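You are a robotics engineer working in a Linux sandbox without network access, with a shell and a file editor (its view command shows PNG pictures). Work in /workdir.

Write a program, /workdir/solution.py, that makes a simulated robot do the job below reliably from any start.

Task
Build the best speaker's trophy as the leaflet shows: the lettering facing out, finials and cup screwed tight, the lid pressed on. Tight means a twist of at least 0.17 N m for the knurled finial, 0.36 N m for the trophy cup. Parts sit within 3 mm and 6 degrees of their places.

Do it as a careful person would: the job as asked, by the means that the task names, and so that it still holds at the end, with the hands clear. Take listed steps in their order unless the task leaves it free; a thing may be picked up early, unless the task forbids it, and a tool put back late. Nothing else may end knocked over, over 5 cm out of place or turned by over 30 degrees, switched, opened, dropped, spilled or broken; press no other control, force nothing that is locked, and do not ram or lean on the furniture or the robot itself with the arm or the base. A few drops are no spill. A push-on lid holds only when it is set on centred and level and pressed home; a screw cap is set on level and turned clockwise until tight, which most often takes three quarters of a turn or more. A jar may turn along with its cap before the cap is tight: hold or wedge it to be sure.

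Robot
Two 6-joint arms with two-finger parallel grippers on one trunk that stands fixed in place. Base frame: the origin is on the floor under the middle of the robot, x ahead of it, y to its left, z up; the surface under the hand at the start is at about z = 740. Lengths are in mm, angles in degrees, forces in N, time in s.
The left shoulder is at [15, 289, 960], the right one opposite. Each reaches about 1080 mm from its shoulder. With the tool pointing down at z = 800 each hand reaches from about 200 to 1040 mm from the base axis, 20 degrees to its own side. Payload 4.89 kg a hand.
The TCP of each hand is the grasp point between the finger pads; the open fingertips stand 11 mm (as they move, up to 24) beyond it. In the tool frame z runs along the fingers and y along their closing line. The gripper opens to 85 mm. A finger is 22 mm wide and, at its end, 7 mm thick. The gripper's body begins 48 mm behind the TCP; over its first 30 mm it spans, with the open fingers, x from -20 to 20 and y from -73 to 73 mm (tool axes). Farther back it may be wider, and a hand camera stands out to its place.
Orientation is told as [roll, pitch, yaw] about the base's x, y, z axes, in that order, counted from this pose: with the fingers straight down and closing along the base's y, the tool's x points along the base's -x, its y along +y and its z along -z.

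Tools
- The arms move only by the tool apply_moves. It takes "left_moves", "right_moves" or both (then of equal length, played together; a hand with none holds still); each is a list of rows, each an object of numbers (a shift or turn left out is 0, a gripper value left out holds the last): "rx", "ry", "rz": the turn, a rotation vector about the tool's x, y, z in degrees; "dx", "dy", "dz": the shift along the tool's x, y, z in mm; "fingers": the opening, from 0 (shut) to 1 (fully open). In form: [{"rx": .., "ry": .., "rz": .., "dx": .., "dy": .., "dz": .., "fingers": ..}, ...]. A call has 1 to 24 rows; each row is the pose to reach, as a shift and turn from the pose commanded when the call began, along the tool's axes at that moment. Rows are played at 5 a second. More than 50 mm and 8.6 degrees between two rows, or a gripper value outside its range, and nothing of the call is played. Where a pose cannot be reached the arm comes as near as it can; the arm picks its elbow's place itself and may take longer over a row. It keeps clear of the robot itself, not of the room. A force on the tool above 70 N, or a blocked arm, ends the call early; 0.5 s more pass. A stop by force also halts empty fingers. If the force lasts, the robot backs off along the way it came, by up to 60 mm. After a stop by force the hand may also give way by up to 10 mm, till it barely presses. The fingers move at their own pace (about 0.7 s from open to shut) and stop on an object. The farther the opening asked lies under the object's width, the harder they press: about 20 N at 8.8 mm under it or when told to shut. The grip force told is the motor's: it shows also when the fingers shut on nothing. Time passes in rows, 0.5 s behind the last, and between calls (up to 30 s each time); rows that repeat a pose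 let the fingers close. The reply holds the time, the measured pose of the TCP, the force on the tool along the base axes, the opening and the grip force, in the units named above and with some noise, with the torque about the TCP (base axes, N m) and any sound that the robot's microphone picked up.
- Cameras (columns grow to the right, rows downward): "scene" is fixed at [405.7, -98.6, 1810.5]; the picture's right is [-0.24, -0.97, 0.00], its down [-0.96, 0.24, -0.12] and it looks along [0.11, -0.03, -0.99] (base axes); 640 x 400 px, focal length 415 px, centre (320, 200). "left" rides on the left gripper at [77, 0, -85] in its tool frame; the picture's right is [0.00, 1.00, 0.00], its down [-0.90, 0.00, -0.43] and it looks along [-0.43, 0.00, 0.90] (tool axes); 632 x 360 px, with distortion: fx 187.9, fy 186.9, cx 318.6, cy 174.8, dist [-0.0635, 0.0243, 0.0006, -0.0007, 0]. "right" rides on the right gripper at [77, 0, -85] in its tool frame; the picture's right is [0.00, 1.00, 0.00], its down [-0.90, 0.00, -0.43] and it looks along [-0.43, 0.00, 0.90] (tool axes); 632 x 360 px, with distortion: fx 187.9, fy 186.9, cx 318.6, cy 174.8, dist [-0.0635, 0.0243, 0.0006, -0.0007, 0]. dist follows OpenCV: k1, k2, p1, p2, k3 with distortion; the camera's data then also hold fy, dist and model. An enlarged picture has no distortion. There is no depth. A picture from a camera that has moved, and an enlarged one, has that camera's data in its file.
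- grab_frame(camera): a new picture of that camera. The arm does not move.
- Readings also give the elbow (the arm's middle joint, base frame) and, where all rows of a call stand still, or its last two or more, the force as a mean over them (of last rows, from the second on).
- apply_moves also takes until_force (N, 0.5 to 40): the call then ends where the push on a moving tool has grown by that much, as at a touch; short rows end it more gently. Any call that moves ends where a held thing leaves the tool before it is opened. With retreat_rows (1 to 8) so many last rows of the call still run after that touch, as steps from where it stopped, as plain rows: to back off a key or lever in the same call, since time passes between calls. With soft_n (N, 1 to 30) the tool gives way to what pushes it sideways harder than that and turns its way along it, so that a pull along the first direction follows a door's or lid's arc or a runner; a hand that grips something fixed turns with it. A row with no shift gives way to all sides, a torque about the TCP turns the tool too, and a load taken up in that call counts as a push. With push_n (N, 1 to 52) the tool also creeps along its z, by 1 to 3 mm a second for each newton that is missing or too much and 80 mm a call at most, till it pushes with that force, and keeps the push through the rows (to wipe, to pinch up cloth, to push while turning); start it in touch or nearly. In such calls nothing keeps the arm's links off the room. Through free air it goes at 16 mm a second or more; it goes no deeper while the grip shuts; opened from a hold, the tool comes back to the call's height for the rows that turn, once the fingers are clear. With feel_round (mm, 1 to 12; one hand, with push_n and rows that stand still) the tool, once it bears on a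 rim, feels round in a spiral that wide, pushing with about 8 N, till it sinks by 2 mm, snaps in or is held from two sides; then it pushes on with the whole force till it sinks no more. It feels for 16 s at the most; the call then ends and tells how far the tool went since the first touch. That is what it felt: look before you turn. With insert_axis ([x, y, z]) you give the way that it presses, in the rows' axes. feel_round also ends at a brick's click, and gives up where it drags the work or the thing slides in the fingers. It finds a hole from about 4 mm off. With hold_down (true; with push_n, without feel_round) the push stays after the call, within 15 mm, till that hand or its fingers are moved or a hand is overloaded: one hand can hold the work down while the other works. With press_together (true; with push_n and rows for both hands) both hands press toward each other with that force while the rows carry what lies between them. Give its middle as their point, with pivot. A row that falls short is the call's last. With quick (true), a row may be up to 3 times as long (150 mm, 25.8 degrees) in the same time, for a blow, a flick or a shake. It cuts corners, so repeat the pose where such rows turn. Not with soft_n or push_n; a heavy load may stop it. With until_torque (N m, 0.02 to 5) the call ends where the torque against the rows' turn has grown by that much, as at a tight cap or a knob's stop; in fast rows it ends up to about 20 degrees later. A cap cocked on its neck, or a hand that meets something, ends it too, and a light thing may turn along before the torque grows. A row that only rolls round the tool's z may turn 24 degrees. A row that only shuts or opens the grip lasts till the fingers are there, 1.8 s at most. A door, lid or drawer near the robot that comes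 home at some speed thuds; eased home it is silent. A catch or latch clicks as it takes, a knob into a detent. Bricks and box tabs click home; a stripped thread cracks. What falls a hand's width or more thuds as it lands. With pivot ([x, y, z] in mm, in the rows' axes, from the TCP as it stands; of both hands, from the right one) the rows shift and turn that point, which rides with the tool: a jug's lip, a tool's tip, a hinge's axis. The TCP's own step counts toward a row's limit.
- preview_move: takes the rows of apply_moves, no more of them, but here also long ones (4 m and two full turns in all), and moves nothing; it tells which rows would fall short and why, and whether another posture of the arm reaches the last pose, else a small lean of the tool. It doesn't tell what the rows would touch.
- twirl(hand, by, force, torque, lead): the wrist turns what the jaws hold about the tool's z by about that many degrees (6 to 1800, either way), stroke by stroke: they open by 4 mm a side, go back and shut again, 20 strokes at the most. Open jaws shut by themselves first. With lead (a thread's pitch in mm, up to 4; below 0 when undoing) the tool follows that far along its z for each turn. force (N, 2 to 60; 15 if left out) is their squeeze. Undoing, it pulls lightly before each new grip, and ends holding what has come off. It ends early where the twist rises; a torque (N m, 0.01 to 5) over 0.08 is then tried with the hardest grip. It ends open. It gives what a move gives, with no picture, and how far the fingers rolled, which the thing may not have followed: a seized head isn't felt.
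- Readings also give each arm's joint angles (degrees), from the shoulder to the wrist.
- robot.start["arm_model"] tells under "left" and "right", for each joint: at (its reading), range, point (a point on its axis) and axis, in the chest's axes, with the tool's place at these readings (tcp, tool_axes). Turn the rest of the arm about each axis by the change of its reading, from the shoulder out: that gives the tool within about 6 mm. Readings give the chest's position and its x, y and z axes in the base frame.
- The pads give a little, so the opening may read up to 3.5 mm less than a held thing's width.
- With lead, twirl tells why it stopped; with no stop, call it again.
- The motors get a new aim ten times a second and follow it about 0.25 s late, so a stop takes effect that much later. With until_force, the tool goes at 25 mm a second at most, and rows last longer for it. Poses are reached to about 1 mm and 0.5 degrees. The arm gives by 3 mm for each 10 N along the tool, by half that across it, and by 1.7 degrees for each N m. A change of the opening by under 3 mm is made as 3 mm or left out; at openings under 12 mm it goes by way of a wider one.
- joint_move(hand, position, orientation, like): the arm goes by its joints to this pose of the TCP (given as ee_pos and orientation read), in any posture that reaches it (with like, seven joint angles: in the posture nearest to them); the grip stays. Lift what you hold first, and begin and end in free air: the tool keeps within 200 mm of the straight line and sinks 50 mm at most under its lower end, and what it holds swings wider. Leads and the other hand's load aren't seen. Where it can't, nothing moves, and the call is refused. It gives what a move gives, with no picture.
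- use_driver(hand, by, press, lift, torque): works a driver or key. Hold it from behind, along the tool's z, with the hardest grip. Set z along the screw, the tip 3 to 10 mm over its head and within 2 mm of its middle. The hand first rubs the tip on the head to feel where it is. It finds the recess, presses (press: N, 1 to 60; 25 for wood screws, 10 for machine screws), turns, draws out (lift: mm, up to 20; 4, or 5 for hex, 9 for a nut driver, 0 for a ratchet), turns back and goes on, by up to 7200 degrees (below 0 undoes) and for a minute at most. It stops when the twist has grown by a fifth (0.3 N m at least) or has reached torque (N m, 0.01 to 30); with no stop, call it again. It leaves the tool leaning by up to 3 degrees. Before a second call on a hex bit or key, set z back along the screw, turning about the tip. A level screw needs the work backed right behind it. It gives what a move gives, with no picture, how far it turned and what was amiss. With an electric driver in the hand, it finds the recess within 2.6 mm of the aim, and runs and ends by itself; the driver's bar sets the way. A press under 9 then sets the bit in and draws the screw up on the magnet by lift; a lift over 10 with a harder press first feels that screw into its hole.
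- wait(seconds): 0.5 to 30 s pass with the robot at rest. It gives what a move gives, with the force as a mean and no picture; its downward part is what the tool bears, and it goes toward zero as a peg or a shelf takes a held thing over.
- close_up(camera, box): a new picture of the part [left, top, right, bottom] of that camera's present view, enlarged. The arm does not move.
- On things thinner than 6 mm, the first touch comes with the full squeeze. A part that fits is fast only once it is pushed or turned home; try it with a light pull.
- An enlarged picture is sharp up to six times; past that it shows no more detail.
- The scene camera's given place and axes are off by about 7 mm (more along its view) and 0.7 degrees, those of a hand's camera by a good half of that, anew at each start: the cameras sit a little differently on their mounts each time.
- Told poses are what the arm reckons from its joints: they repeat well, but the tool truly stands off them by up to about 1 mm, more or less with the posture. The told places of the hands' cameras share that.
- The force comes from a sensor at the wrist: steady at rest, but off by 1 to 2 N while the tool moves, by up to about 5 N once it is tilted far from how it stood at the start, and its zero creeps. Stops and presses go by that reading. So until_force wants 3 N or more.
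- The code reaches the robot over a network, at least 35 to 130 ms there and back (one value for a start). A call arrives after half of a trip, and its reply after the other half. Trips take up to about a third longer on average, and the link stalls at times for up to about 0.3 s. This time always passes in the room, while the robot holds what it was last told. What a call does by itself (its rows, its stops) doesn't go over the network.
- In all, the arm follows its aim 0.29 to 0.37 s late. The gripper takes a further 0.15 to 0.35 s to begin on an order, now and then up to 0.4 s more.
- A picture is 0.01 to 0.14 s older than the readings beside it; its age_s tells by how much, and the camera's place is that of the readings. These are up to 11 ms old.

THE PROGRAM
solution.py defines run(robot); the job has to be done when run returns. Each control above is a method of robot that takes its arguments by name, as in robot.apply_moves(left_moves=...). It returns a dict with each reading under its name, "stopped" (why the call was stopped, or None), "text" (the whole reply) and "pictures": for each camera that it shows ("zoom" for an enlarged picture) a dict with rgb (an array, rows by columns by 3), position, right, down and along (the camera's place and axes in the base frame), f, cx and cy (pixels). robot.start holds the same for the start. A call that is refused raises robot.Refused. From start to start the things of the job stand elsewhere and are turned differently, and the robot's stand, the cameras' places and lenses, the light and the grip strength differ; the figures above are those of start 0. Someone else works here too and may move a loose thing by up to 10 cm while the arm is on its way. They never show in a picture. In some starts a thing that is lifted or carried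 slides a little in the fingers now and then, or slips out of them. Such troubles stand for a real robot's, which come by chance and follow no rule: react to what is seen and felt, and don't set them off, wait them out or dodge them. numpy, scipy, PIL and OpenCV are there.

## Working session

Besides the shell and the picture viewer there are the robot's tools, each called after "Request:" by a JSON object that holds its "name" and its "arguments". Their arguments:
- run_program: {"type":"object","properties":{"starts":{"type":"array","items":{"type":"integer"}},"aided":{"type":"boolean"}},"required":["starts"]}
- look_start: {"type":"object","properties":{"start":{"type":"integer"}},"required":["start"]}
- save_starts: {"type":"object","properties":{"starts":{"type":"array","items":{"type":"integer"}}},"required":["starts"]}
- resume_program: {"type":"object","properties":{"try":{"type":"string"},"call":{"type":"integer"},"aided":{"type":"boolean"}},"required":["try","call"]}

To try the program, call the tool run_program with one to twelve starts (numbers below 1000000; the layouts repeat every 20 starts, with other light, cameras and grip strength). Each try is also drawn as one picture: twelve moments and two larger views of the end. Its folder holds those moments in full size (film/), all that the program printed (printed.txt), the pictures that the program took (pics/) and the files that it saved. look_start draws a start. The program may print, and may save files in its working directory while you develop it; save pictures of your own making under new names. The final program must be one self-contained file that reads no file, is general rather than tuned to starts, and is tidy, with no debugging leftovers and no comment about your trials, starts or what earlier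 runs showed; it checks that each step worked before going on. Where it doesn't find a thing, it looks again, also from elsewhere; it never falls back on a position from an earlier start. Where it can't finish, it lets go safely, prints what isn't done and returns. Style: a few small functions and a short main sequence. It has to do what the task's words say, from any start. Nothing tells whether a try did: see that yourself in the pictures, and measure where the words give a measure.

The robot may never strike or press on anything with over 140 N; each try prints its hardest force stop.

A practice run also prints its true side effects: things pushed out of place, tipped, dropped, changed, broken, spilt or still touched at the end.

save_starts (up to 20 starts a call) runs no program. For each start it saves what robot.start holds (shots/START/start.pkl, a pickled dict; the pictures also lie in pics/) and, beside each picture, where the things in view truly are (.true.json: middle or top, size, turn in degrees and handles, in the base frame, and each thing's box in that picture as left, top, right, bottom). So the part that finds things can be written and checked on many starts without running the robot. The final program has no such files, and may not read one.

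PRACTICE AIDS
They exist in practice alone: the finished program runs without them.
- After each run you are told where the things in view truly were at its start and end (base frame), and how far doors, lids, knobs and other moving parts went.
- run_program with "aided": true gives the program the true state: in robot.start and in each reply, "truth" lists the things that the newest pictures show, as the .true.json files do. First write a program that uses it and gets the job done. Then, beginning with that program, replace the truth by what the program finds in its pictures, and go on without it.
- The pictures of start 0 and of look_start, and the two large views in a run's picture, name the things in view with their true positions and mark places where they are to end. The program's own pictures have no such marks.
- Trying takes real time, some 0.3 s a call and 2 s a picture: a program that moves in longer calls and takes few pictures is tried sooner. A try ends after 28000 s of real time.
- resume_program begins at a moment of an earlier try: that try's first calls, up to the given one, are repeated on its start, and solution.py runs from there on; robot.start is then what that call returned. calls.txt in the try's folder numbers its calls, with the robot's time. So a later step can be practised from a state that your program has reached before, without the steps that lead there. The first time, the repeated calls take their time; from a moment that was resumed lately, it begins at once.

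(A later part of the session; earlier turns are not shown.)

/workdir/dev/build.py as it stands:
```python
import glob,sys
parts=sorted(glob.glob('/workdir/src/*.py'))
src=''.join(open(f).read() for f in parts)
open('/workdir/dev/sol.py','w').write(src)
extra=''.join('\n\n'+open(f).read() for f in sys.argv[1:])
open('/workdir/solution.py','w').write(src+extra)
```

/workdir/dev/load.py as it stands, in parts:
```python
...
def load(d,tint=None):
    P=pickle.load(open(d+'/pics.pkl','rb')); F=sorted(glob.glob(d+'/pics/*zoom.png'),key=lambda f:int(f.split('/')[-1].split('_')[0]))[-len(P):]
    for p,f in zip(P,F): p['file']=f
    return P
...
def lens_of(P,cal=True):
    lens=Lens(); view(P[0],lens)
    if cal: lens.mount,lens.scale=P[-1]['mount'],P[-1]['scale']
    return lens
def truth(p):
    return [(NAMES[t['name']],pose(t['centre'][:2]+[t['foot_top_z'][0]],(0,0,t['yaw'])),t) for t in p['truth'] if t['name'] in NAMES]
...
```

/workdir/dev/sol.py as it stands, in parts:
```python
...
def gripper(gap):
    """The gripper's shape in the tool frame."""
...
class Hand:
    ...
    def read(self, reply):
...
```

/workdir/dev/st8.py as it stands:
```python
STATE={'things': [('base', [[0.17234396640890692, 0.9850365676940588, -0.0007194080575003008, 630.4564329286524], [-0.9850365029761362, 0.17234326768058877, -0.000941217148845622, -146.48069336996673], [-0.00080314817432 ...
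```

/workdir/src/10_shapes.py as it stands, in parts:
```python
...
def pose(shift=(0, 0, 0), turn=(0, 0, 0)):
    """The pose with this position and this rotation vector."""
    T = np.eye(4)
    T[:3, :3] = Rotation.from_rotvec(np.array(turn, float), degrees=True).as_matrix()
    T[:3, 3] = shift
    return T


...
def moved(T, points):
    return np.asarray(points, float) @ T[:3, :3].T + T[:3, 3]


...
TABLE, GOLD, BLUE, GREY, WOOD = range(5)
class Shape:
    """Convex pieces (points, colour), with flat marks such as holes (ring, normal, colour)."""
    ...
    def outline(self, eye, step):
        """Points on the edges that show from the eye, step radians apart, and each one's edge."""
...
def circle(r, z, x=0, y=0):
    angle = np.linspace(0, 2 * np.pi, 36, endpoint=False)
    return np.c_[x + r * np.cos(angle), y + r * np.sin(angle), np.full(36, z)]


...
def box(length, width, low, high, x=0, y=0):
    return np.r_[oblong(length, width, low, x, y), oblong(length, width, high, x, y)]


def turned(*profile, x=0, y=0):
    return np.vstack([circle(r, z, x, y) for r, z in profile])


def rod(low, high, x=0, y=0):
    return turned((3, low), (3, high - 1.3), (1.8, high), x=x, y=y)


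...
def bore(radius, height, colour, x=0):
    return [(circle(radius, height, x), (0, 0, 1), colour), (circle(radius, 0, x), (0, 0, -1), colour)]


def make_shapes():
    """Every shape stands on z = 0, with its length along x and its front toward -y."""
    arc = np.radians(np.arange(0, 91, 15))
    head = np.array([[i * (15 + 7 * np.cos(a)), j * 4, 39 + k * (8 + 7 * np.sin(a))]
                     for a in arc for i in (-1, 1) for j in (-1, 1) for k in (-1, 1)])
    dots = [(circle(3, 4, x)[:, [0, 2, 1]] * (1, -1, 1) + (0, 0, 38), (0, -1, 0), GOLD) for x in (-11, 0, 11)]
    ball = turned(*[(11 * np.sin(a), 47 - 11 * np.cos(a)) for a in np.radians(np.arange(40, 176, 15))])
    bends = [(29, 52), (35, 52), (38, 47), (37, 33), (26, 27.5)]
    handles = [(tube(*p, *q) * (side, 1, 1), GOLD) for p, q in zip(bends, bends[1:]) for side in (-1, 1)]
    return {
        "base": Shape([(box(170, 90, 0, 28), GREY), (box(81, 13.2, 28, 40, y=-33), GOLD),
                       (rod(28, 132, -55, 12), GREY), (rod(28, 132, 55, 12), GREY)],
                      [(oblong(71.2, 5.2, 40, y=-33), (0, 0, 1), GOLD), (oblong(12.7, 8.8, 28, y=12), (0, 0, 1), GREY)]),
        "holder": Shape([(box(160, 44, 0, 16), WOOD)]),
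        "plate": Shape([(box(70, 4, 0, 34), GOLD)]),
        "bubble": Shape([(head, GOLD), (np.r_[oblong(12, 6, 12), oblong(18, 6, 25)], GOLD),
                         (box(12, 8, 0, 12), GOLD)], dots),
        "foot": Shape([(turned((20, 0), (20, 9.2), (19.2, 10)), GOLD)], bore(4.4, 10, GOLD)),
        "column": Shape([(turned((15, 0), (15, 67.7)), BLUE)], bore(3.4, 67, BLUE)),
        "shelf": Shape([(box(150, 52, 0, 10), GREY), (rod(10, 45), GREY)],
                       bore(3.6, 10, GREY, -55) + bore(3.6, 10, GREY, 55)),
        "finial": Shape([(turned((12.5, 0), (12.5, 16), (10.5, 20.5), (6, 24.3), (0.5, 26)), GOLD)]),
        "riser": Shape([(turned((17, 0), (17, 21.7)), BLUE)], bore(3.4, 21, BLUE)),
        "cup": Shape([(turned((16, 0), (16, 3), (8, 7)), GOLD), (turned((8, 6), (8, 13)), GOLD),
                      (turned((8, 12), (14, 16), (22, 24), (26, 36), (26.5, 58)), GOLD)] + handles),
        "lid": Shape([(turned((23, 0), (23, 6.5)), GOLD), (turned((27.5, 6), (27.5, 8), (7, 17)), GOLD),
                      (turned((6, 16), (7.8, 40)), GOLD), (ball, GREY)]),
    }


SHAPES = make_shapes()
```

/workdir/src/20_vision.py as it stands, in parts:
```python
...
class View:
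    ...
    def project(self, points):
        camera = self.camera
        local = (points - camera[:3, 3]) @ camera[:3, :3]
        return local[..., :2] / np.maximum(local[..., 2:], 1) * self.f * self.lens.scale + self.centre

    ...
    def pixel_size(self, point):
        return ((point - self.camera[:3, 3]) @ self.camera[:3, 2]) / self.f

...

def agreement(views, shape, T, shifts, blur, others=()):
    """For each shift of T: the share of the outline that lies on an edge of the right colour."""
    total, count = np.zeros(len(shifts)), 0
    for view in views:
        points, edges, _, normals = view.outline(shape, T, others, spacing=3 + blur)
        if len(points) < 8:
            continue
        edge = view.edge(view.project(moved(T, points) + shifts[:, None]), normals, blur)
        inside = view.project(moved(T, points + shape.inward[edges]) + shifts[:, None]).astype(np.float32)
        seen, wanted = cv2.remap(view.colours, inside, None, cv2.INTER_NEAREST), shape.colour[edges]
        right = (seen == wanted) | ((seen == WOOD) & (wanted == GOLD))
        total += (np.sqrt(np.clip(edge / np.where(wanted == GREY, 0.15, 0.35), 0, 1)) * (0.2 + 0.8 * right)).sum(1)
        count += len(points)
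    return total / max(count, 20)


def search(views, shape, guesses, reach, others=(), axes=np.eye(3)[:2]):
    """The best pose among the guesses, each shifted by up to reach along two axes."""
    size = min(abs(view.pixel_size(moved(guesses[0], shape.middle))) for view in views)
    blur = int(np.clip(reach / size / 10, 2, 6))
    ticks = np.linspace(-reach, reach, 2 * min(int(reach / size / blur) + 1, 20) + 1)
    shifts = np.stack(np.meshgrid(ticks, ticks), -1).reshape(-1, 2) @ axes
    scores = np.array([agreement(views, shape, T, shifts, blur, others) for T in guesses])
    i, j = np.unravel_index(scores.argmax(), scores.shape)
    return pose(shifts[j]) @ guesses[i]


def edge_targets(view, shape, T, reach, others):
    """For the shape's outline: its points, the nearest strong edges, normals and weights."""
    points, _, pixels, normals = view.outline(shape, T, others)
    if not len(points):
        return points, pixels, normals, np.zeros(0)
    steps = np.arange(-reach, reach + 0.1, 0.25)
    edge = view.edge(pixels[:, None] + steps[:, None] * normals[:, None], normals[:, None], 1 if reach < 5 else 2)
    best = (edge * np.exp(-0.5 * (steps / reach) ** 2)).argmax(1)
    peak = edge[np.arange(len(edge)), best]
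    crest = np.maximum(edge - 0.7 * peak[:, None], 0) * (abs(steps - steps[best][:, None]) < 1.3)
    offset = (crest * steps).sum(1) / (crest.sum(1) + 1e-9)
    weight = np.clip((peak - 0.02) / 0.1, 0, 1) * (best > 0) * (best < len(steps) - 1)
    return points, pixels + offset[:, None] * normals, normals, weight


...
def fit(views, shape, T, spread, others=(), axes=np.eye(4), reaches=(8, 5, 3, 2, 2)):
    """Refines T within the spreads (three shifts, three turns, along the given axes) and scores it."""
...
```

View /workdir/tmp/a.png

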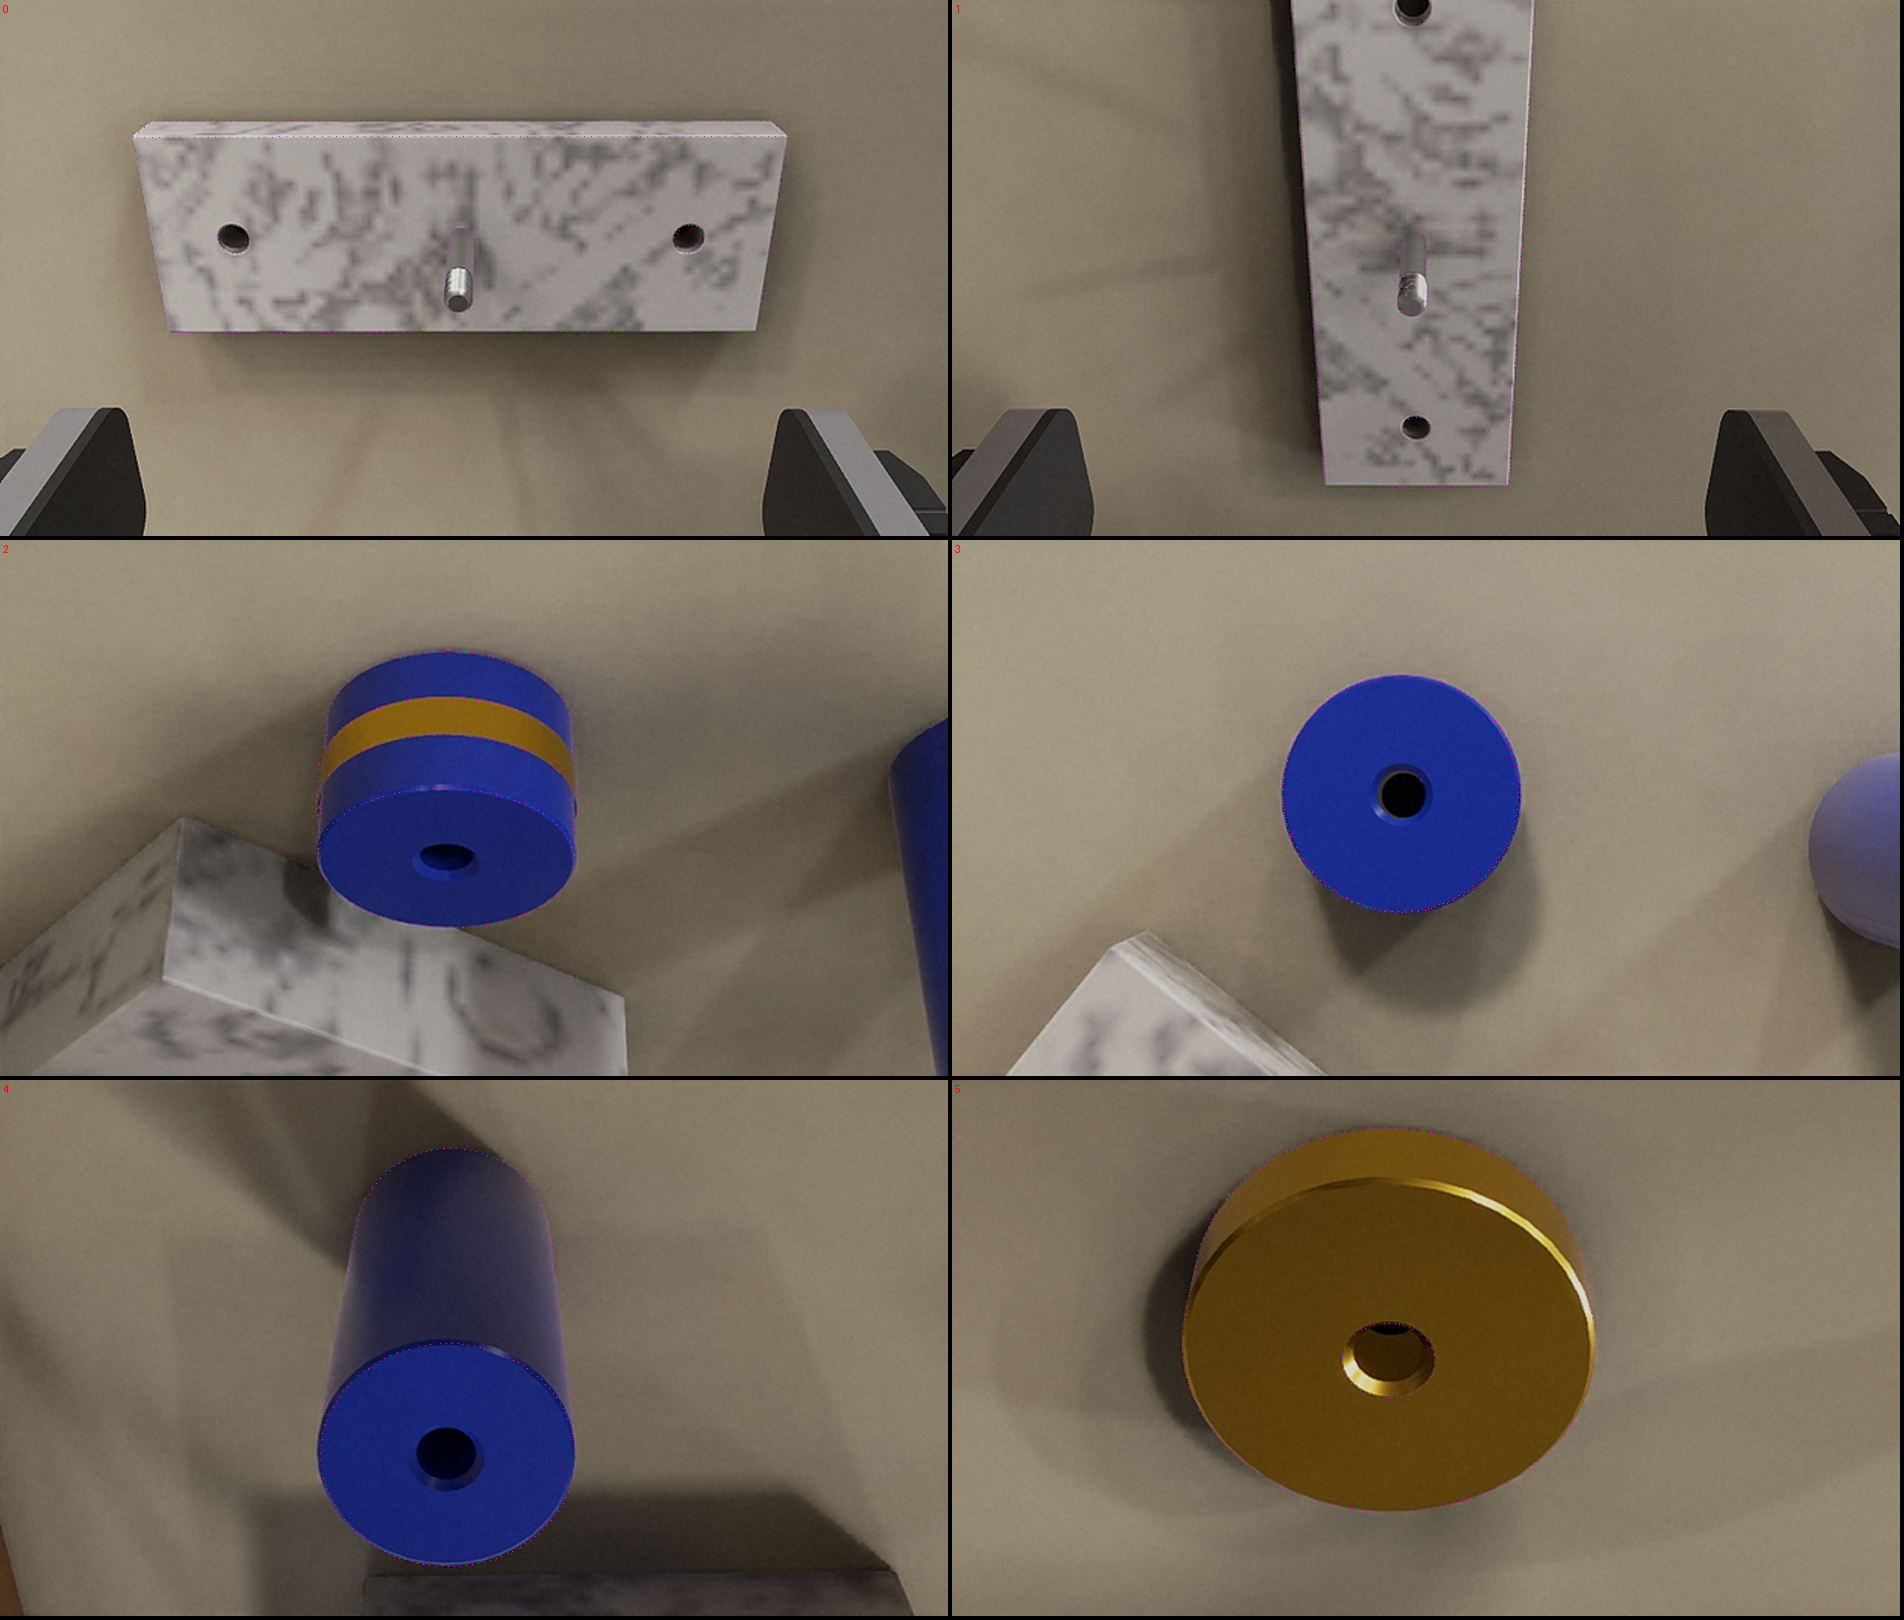

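```bash
cd /workdir && python3 - <<'EOF'
s=open('src/10_shapes.py').read()
s=s.replace('''Shape([(box(150, 52, 0, 10), GREY), (rod(10, 45), GREY)],
                       bore(3.6, 10, GREY, -55) + bore(3.6, 10, GREY, 55))''','''Shape([(box(149.7, 51.6, 0, 12), GREY), (rod(12, 45), GREY)],
                       bore(3.7, 11.5, GREY, -55) + bore(3.7, 11.5, GREY, 55))''')
s=s.replace('''Shape([(turned((17, 0), (17, 21.7)), BLUE)], bore(3.4, 21, BLUE))''','''Shape([(turned((17, 0), (17, 21.7)), BLUE), (turned((17.25, 8), (17.25, 14)), GOLD)],
                       bore(3.5, 21, BLUE))''')
s=s.replace("bore(3.4, 67, BLUE)","bore(3.5, 67, BLUE)")
s=s.replace("GOLD)] + handles),","GOLD)] + handles,\n                     [(circle(23.3, 58), (0, 0, 1), GOLD)]),")
open('src/10_shapes.py','w').write(s)
s=open('src/20_vision.py').read()
old=s[s.index("def agreement("):s.index("def search(")]
new='''def agreement(views, shape, T, shifts, blur, others=()):
    """For each shift of T: the share of the outline that lies on an edge of the right colour."""
    total, count = np.zeros(len(shifts)), 1e-9
    for view in views:
        points, edges, _, normals = view.outline(shape, T, others, spacing=2 + blur / 2)
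        if len(points) < 10:
            continue
        edge = view.edge(view.project(moved(T, points) + shifts[:, None]), normals, blur)
        inside = view.project(moved(T, points + shape.inward[edges]) + shifts[:, None]).astype(np.float32)
        seen, wanted = cv2.remap(view.colours, inside, None, cv2.INTER_NEAREST), shape.colour[edges]
        right = (seen == wanted) | ((seen == WOOD) & (wanted == GOLD))
        rarity = (((normals @ normals.T) ** 8).sum(1) + 3) ** -0.7
        total += (np.sqrt(np.clip(edge / np.where(wanted == GREY, 0.15, 0.35), 0, 1)) * (0.3 + 0.7 * right)) @ rarity
        count += rarity.sum()
    return total / count


'''
s=s.replace(old,new)
old=s[s.index("def search("):s.index("def edge_targets(")]
new='''def search(views, shape, guesses, reach, others=(), axes=np.eye(3)[:2]):
    """The best pose among the guesses, each shifted by up to reach along two axes."""
    size = min(abs(view.pixel_size(moved(guesses[0], shape.middle))) for view in views)
    for _ in range(2):
        blur = int(np.clip(reach / size / 16, 1, 4))
        count = min(int(reach / size / blur) + 1, 24)
        ticks = np.linspace(-reach, reach, 2 * count + 1)
        shifts = np.stack(np.meshgrid(ticks, ticks), -1).reshape(-1, 2) @ axes
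        scores = np.array([agreement(views, shape, T, shifts, blur, others) for T in guesses])
        i, j = np.unravel_index(scores.argmax(), scores.shape)
        guesses, reach = [pose(shifts[j]) @ guesses[i]], reach / count * 3
    return guesses[0]


'''
s=s.replace(old,new)
open('src/20_vision.py','w').write(s)
EOF
python3 dev/build.py; cat > dev/t3.py <<'EOF'
from load import *
W={'plate':4,'bubble':8,'foot':40,'column':30,'shelf':52,'finial':25,'riser':34,'cup':53,'lid':22}
res={}
for d in sys.argv[1:]:
    P=load(d); lens=lens_of(P)
    if '010' in d:
        exec(open('dev/st8.py').read()); lens.tint=np.array(STATE['tint'])
    for p in P:
        c=sorted([(norm(np.array(t['centre'])-p['T'][:3,3]),n,T,t) for n,T,t in truth(p) if n in W and abs(W[n]-p['gap'])<4],key=lambda c:c[0])
        if not c or c[0][0]>70 or p['pic']['f']<400 and c[0][1] not in('shelf',): continue
        _,n,T,t=c[0]
        if n=='shelf' and p['pic']['cy']>130: continue
        T[2,3]=t['centre'][2]-SHAPES[n].points[:,2].max()/2+(lens_table:=0.3)
        v=view(p,lens); H=p['T']; sh=SHAPES[n]
        others=[(gripper(round(p['gap']))[0],H)]+[(SHAPES['base'],B) for m,B,_ in truth(p) if m=='base']
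        t0=time.time()
        S=search([v],sh,[pose((0,0,-7))@T],16,others,H[:3,[0,2]].T*[[0.5],[1]])
        F,sf=fit([v],sh,S,(3,1,3,.2,.3,.2),others,H)
        G,sg=fit([v],sh,T,(1.5,1,.2,.2,.2,.2),others,H)
        dl=lambda A:(moved(inv(H),moved(A,sh.middle))-moved(inv(H),moved(T,sh.middle)))
        res.setdefault(n,[]).append('%s.%d free %s %.2f tight %s %.2f %.1fs'%(d[-2:],p['n'],dl(F).round(1),sf,dl(G).round(1),sg,time.time()-t0))
for n in res:
    print(n); print('\n'.join('  '+' | '.join(res[n][i:i+3]) for i in range(0,len(res[n]),3)))
EOF
export OMP_NUM_THREADS=1; python3 dev/t3.py runs/008_start20 runs/010_start20 runs/009_start2[1345] | sed -E 's/ +/ /g; s/free //g; s/tight //g; s/ [0-9.]+s//g'
```

```text
plate
 20.12 [-3.9 -1. 4.5] 0.79 [-1.6 -0.9 -0. ] 0.80 | 21.12 [-8.1 -0.6 16.6] 0.77 [ 0.3 -1.3 0. ] 0.76 | 21.13 [-10. -0.6 20.1] 0.81 [ 0.3 -1.5 0. ] 0.89
 21.14 [-0.1 1. 0.6] 0.78 [0.3 1. 0. ] 0.79 | 23.12 [-6.3 -0.9 5.9] 0.81 [ 1.1 -0.8 0. ] 0.73 | 23.13 [ 0.3 -1.2 0.2] 0.82 [ 0.4 -1.2 0. ] 0.84
 23.14 [-0.3 0.1 1.2] 0.84 [0.3 0.1 0. ] 0.83 | 24.12 [-4.7 0.1 4.2] 0.80 [-0.2 -0.5 0. ] 0.74 | 24.13 [-0.2 0.4 0.6] 0.82 [0.1 0.4 0. ] 0.81
 24.14 [-0.5 -1.2 0.9] 0.81 [-0. -1.2 0. ] 0.80 | 25.12 [-7.9 0.3 5.9] 0.73 [-1.2 0.5 -0. ] 0.75 | 25.13 [-2.8 0.7 1.3] 0.83 [-1.9 0.8 0. ] 0.82
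 25.14 [-9.4 1.5 17.6] 0.66 [-0.1 2.1 0. ] 0.81
bubble
 20.15 [-8.2 -0.6 8.5] 0.83 [-0.2 -0.8 0. ] 0.82 | 21.17 [-8.1 -1.3 13.6] 0.80 [-0.4 -1.7 0. ] 0.87 | 21.18 [-7.5 -1.6 6.9] 0.72 [ 0.4 -1.7 0.1] 0.88
 21.19 [-1.6 -0.1 1.7] 0.92 [-0.2 -0.2 0.1] 0.89 | 23.17 [-2.6 -1.6 5. ] 0.96 [ 0.1 -1.7 0.1] 0.95 | 23.18 [-2. -1.3 4.5] 0.94 [ 0.5 -1.4 0.1] 0.92
 23.19 [-1.4 1. 1.9] 0.91 [-0.3 1.1 0. ] 0.87 | 24.17 [-1.5 -0.7 4.2] 0.94 [ 0.7 -0.8 0.1] 0.91 | 24.18 [-1. -0.5 3.7] 0.92 [ 0.9 -0.6 0.1] 0.92
 24.19 [-1.6 -1.2 1.2] 0.96 [-0.7 -1.2 0.1] 0.95 | 25.17 [-2.5 0.5 2.1] 0.89 [-1.3 0.5 0. ] 0.86 | 25.18 [-2.3 0.7 1.9] 0.94 [-1.2 0.7 0.1] 0.89
 25.19 [-0.6 2.5 2.1] 0.94 [0.6 2.5 0.1] 0.86
foot
 20.18 [ 0.1 -0.5 0.5] 0.85 [ 0.2 -0.5 0.3] 0.84 | 20.21 [-0.5 -1.4 0.3] 0.88 [-0.4 -1.4 0.1] 0.88 | 21.22 [ 0.6 -0.6 0.5] 0.86 [ 1. -0.6 0.1] 0.85
 21.23 [ 0.6 -0.7 0.3] 0.87 [ 0.8 -0.7 0.1] 0.87 | 21.24 [-0. -1.1 0.7] 0.91 [ 0.5 -1. 0.2] 0.90 | 21.25 [-0. -1. 0.6] 0.92 [ 0.3 -1.1 0. ] 0.88
 21.27 [ 1.1 -0.6 0.2] 0.87 [ 1.3 -0.6 0. ] 0.86 | 21.28 [ 0.2 -0.6 0.7] 0.87 [ 0.6 -0.5 0.2] 0.87 | 21.29 [-0.5 -1. 1.2] 0.80 [ 0.3 -1.1 0.2] 0.78
 21.30 [-0.9 -0.9 1.7] 0.84 [ 0.4 -1. 0.1] 0.81 | 24.22 [-0.2 -0. -1.1] 0.87 [-0.8 -0.1 -0.3] 0.89 | 24.23 [-0.6 -0.5 0. ] 0.89 [-0.5 -0.4 -0.1] 0.88
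 24.24 [ 0.2 -0.5 -0.8] 0.84 [-0.2 -0.5 -0.2] 0.85 | 24.25 [-0.4 -0.5 0.4] 0.83 [-0.2 -0.5 -0. ] 0.83 | 24.27 [ 0.3 -0.7 -0.7] 0.81 [-0.1 -0.7 -0.1] 0.83
 24.28 [-0.5 -0.5 0.5] 0.86 [-0.3 -0.5 0.2] 0.86 | 24.29 [-0.8 -0.7 -0. ] 0.82 [-0.8 -0.7 -0. ] 0.82 | 24.30 [-1.4 -0.9 0.8] 0.88 [-0.9 -0.8 0.1] 0.85
 25.22 [-0.4 2.2 0.3] 0.85 [-0.3 2.1 0.1] 0.85 | 25.23 [-0.6 2.3 1.1] 0.89 [-0.1 2.4 0.3] 0.88 | 25.24 [-0.1 1.7 1.6] 0.88 [0.7 1.8 0.3] 0.87
 25.25 [-1.3 1.5 3.9] 0.82 [0.7 1.8 0.1] 0.79 | 25.27 [0.6 1.3 1. ] 0.85 [1.1 1.3 0.3] 0.86 | 25.28 [0.1 1.3 2.5] 0.86 [1.3 1.3 0.3] 0.84
 25.29 [0.7 1.7 1.5] 0.85 [1.4 1.7 0.3] 0.82 | 25.30 [0.3 1.6 2. ] 0.89 [1.4 1.7 0.2] 0.83
column
 20.24 [-0.3 -0.9 -0.3] 0.66 [-0.2 -1.1 0.1] 0.75 | 20.27 [ 0.6 -0.5 -1.8] 0.73 [-0.1 -0.9 0.1] 0.80 | 21.32 [ 0.8 -1. 0.7] 0.71 [ 1.3 -1. 0.2] 0.71
 21.33 [-0.4 0.2 1.2] 0.72 [0.1 0.1 0.1] 0.73 | 21.34 [ 0.1 -0.4 1.6] 0.85 [ 1.1 -0.5 0. ] 0.79 | 21.35 [-2.5 -0.2 8.8] 1.00 [ 1.4 -0.5 0. ] 1.00
 21.37 [-0.1 -0.7 0.8] 0.75 [ 0.7 -0.7 0.1] 0.76 | 21.38 [-0.1 -0.7 1.1] 0.75 [ 0.8 -0.7 0.2] 0.75 | 21.39 [ 0.1 -0.6 1.5] 0.79 [ 0.9 -0.7 0. ] 0.75
 21.40 [ 1.4 -0.7 -0.6] 0.84 [ 1. -0.6 -0. ] 0.84 | 24.32 [ 0. -0.9 0.5] 0.77 [ 0.3 -0.9 0.2] 0.77 | 24.33 [ 0. -0.2 0.7] 0.75 [ 0.4 -0.2 0.2] 0.75
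 24.34 [-0.9 -0.6 0.6] 0.77 [-0.5 -0.6 0.2] 0.77 | 24.35 [-7.7 -0.1 17.4] 0.99 [-0.7 -0.5 -0. ] 0.99 | 24.37 [-0.8 -0.6 0.4] 0.71 [-0.6 -0.6 0.1] 0.70
 24.38 [-0.6 -0.6 0.3] 0.72 [-0.4 -0.6 0.1] 0.72 | 24.39 [-0.8 -0.8 0.5] 0.70 [-0.5 -0.8 0.1] 0.69 | 24.40 [-0.6 -0.7 0.1] 0.66 [-0.5 -0.7 0. ] 0.67
 25.32 [0.3 1.7 1.6] 0.80 [1.4 1.9 0.2] 0.80 | 25.33 [-0. 1. 2.1] 0.81 [1.5 1.3 0.2] 0.83 | 25.34 [-0.2 2.1 1.7] 0.80 [ 0.3 2.1 -0. ] 0.65
 25.35 [-9.7 0.4 23.6] 1.00 [0.5 0.7 0. ] 1.00 | 25.37 [0.3 1. 1.7] 0.77 [1.4 1.1 0.2] 0.79 | 25.38 [0.2 1.4 2.1] 0.79 [1.7 1.7 0.2] 0.81
 25.39 [-0. 1.9 1.5] 0.73 [0.9 1.9 0.3] 0.74 | 25.40 [ 0.4 1.8 -0. ] 0.64 [ 0.4 1.8 -0. ] 0.63
shelf
 20.30 [-1. -1.1 -0.2] 0.89 [-0.9 -1.1 -0.1] 0.90 | 21.42 [0.7 0.1 0.1] 0.92 [0.7 0.1 0. ] 0.91 | 21.43 [ 0.3 0.7 -0.4] 0.86 [ 0.2 0.7 -0.1] 0.86
 21.44 [ 0.5 -1. -0.9] 0.88 [ 0.2 -0.9 -0.1] 0.85 | 24.42 [ 0. -0.3 0. ] 0.89 [ 0. -0.3 0. ] 0.89 | 24.43 [ 0.4 -0.4 -0.7] 0.88 [ 0.4 -0.4 -0. ] 0.87
 24.44 [0.2 0.2 0.1] 0.75 [0.1 0.2 0. ] 0.75 | 25.42 [ 1.4 -1.1 1.3] 0.94 [ 1.5 -1. 0.1] 0.92 | 25.43 [ 1.3 -1.2 0.5] 0.92 [ 1.4 -1.2 0. ] 0.91
 25.44 [0.3 1.6 1.7] 0.79 [0.4 1.6 0. ] 0.78
finial
 20.1 [-0.8 0.8 2. ] 0.78 [0.6 0.9 0.2] 0.74 | 20.4 [-0.9 -0.2 2.1] 0.76 [ 0.5 -0. 0.2] 0.72 | 20.5 [-1.8 -0.1 3.1] 0.79 [0.4 0.1 0.1] 0.72
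 21.47 [-0.2 -0.9 1. ] 0.83 [ 0.4 -1. 0.1] 0.83 | 21.48 [-0.4 -0.7 1.4] 0.81 [ 0.6 -0.7 0.1] 0.79 | 21.49 [-0.8 -0.3 0.7] 0.78 [-0.3 -0.3 0.1] 0.76
 21.50 [-1.8 -0.2 1.9] 0.79 [-0.2 -0.2 0. ] 0.81 | 21.52 [-0.3 -0.1 1.4] 0.85 [ 0.6 -0.1 0.1] 0.84 | 21.53 [-0.2 -0.1 2.1] 0.81 [ 1. -0.1 0.2] 0.79
 21.54 [-0.7 0.2 1.2] 0.75 [0.1 0.1 0.1] 0.73 | 24.47 [-1.5 -0.7 1.8] 0.78 [-0.4 -0.8 0.1] 0.77 | 24.48 [-1. -0.7 0.4] 0.82 [-0.7 -0.7 0. ] 0.83
 24.49 [-4.4 -0.1 5.1] 0.60 [ 0.2 -0.1 0.1] 0.63 | 24.52 [-0.9 -0.2 0.7] 0.81 [-0.5 -0.3 0. ] 0.80 | 24.53 [-1.1 -0.4 0.7] 0.79 [-0.6 -0.4 0.1] 0.77
 24.54 [ 0.2 -0.4 0.4] 0.81 [ 0.5 -0.4 0.1] 0.79 | 25.47 [-1.3 0.8 3.1] 0.83 [0.6 1.2 0.1] 0.88 | 25.48 [-0.4 0.9 3.6] 0.77 [1.9 1.3 0.2] 0.81
 25.49 [-2.4 -0.3 1.6] 0.65 [-1.1 -0.3 0.1] 0.59
riser
 20.7 [-0.8 -0.8 0.9] 0.65 [-0.4 -0.8 0.4] 0.64 | 21.57 [ 0.3 -0.3 1.1] 0.70 [ 0.8 -0.3 0.4] 0.68 | 21.58 [ 0.3 -0.4 1. ] 0.65 [ 0.7 -0.4 0.3] 0.64
 21.59 [ 0.2 -0.1 0.4] 0.63 [ 0.4 -0.1 0.1] 0.63 | 21.60 [0.1 0. 0.6] 0.62 [0.4 0. 0.1] 0.62 | 24.57 [-0. -0.6 0.8] 0.63 [ 0.3 -0.7 0.3] 0.62
 24.58 [ 0.2 -0. 0.9] 0.63 [ 0.5 -0.1 0.3] 0.62 | 24.59 [-0. -0.9 0.3] 0.62 [ 0.1 -0.9 0.1] 0.61
cup
 20.10 [ 0.4 0.3 -0.2] 0.79 [ 0.4 0.3 -0. ] 0.79 | 20.11 [0.4 0.3 0.1] 0.78 [0.5 0.3 0. ] 0.78 | 21.62 [ 0.7 -1.3 0. ] 0.71 [ 0.7 -1.3 -0. ] 0.71
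 21.63 [ 0.4 -1.3 0.6] 0.72 [ 0.8 -1.3 0.2] 0.72 | 21.64 [ 0.1 -0.1 0.3] 0.75 [ 0.2 -0.1 0.1] 0.75 | 21.65 [ 0.1 -0.1 0.4] 0.72 [ 0.3 -0.1 0. ] 0.71
 24.62 [-0.7 -0.6 0.1] 0.72 [-0.6 -0.6 0. ] 0.72 | 24.63 [-0.7 -1. -0.1] 0.72 [-0.7 -1. -0.1] 0.73 | 24.64 [ 0.5 -0.3 -0.4] 0.77 [ 0.3 -0.3 -0.2] 0.78
 24.65 [ 0.2 -0.3 0.4] 0.83 [ 0.3 -0.3 0. ] 0.82
lid
 20.13 [-0.3 -0.7 0.4] 0.74 [-0.1 -0.7 0.1] 0.73 | 20.14 [-0.2 -0.7 0.3] 0.78 [-0. -0.7 0. ] 0.79
```

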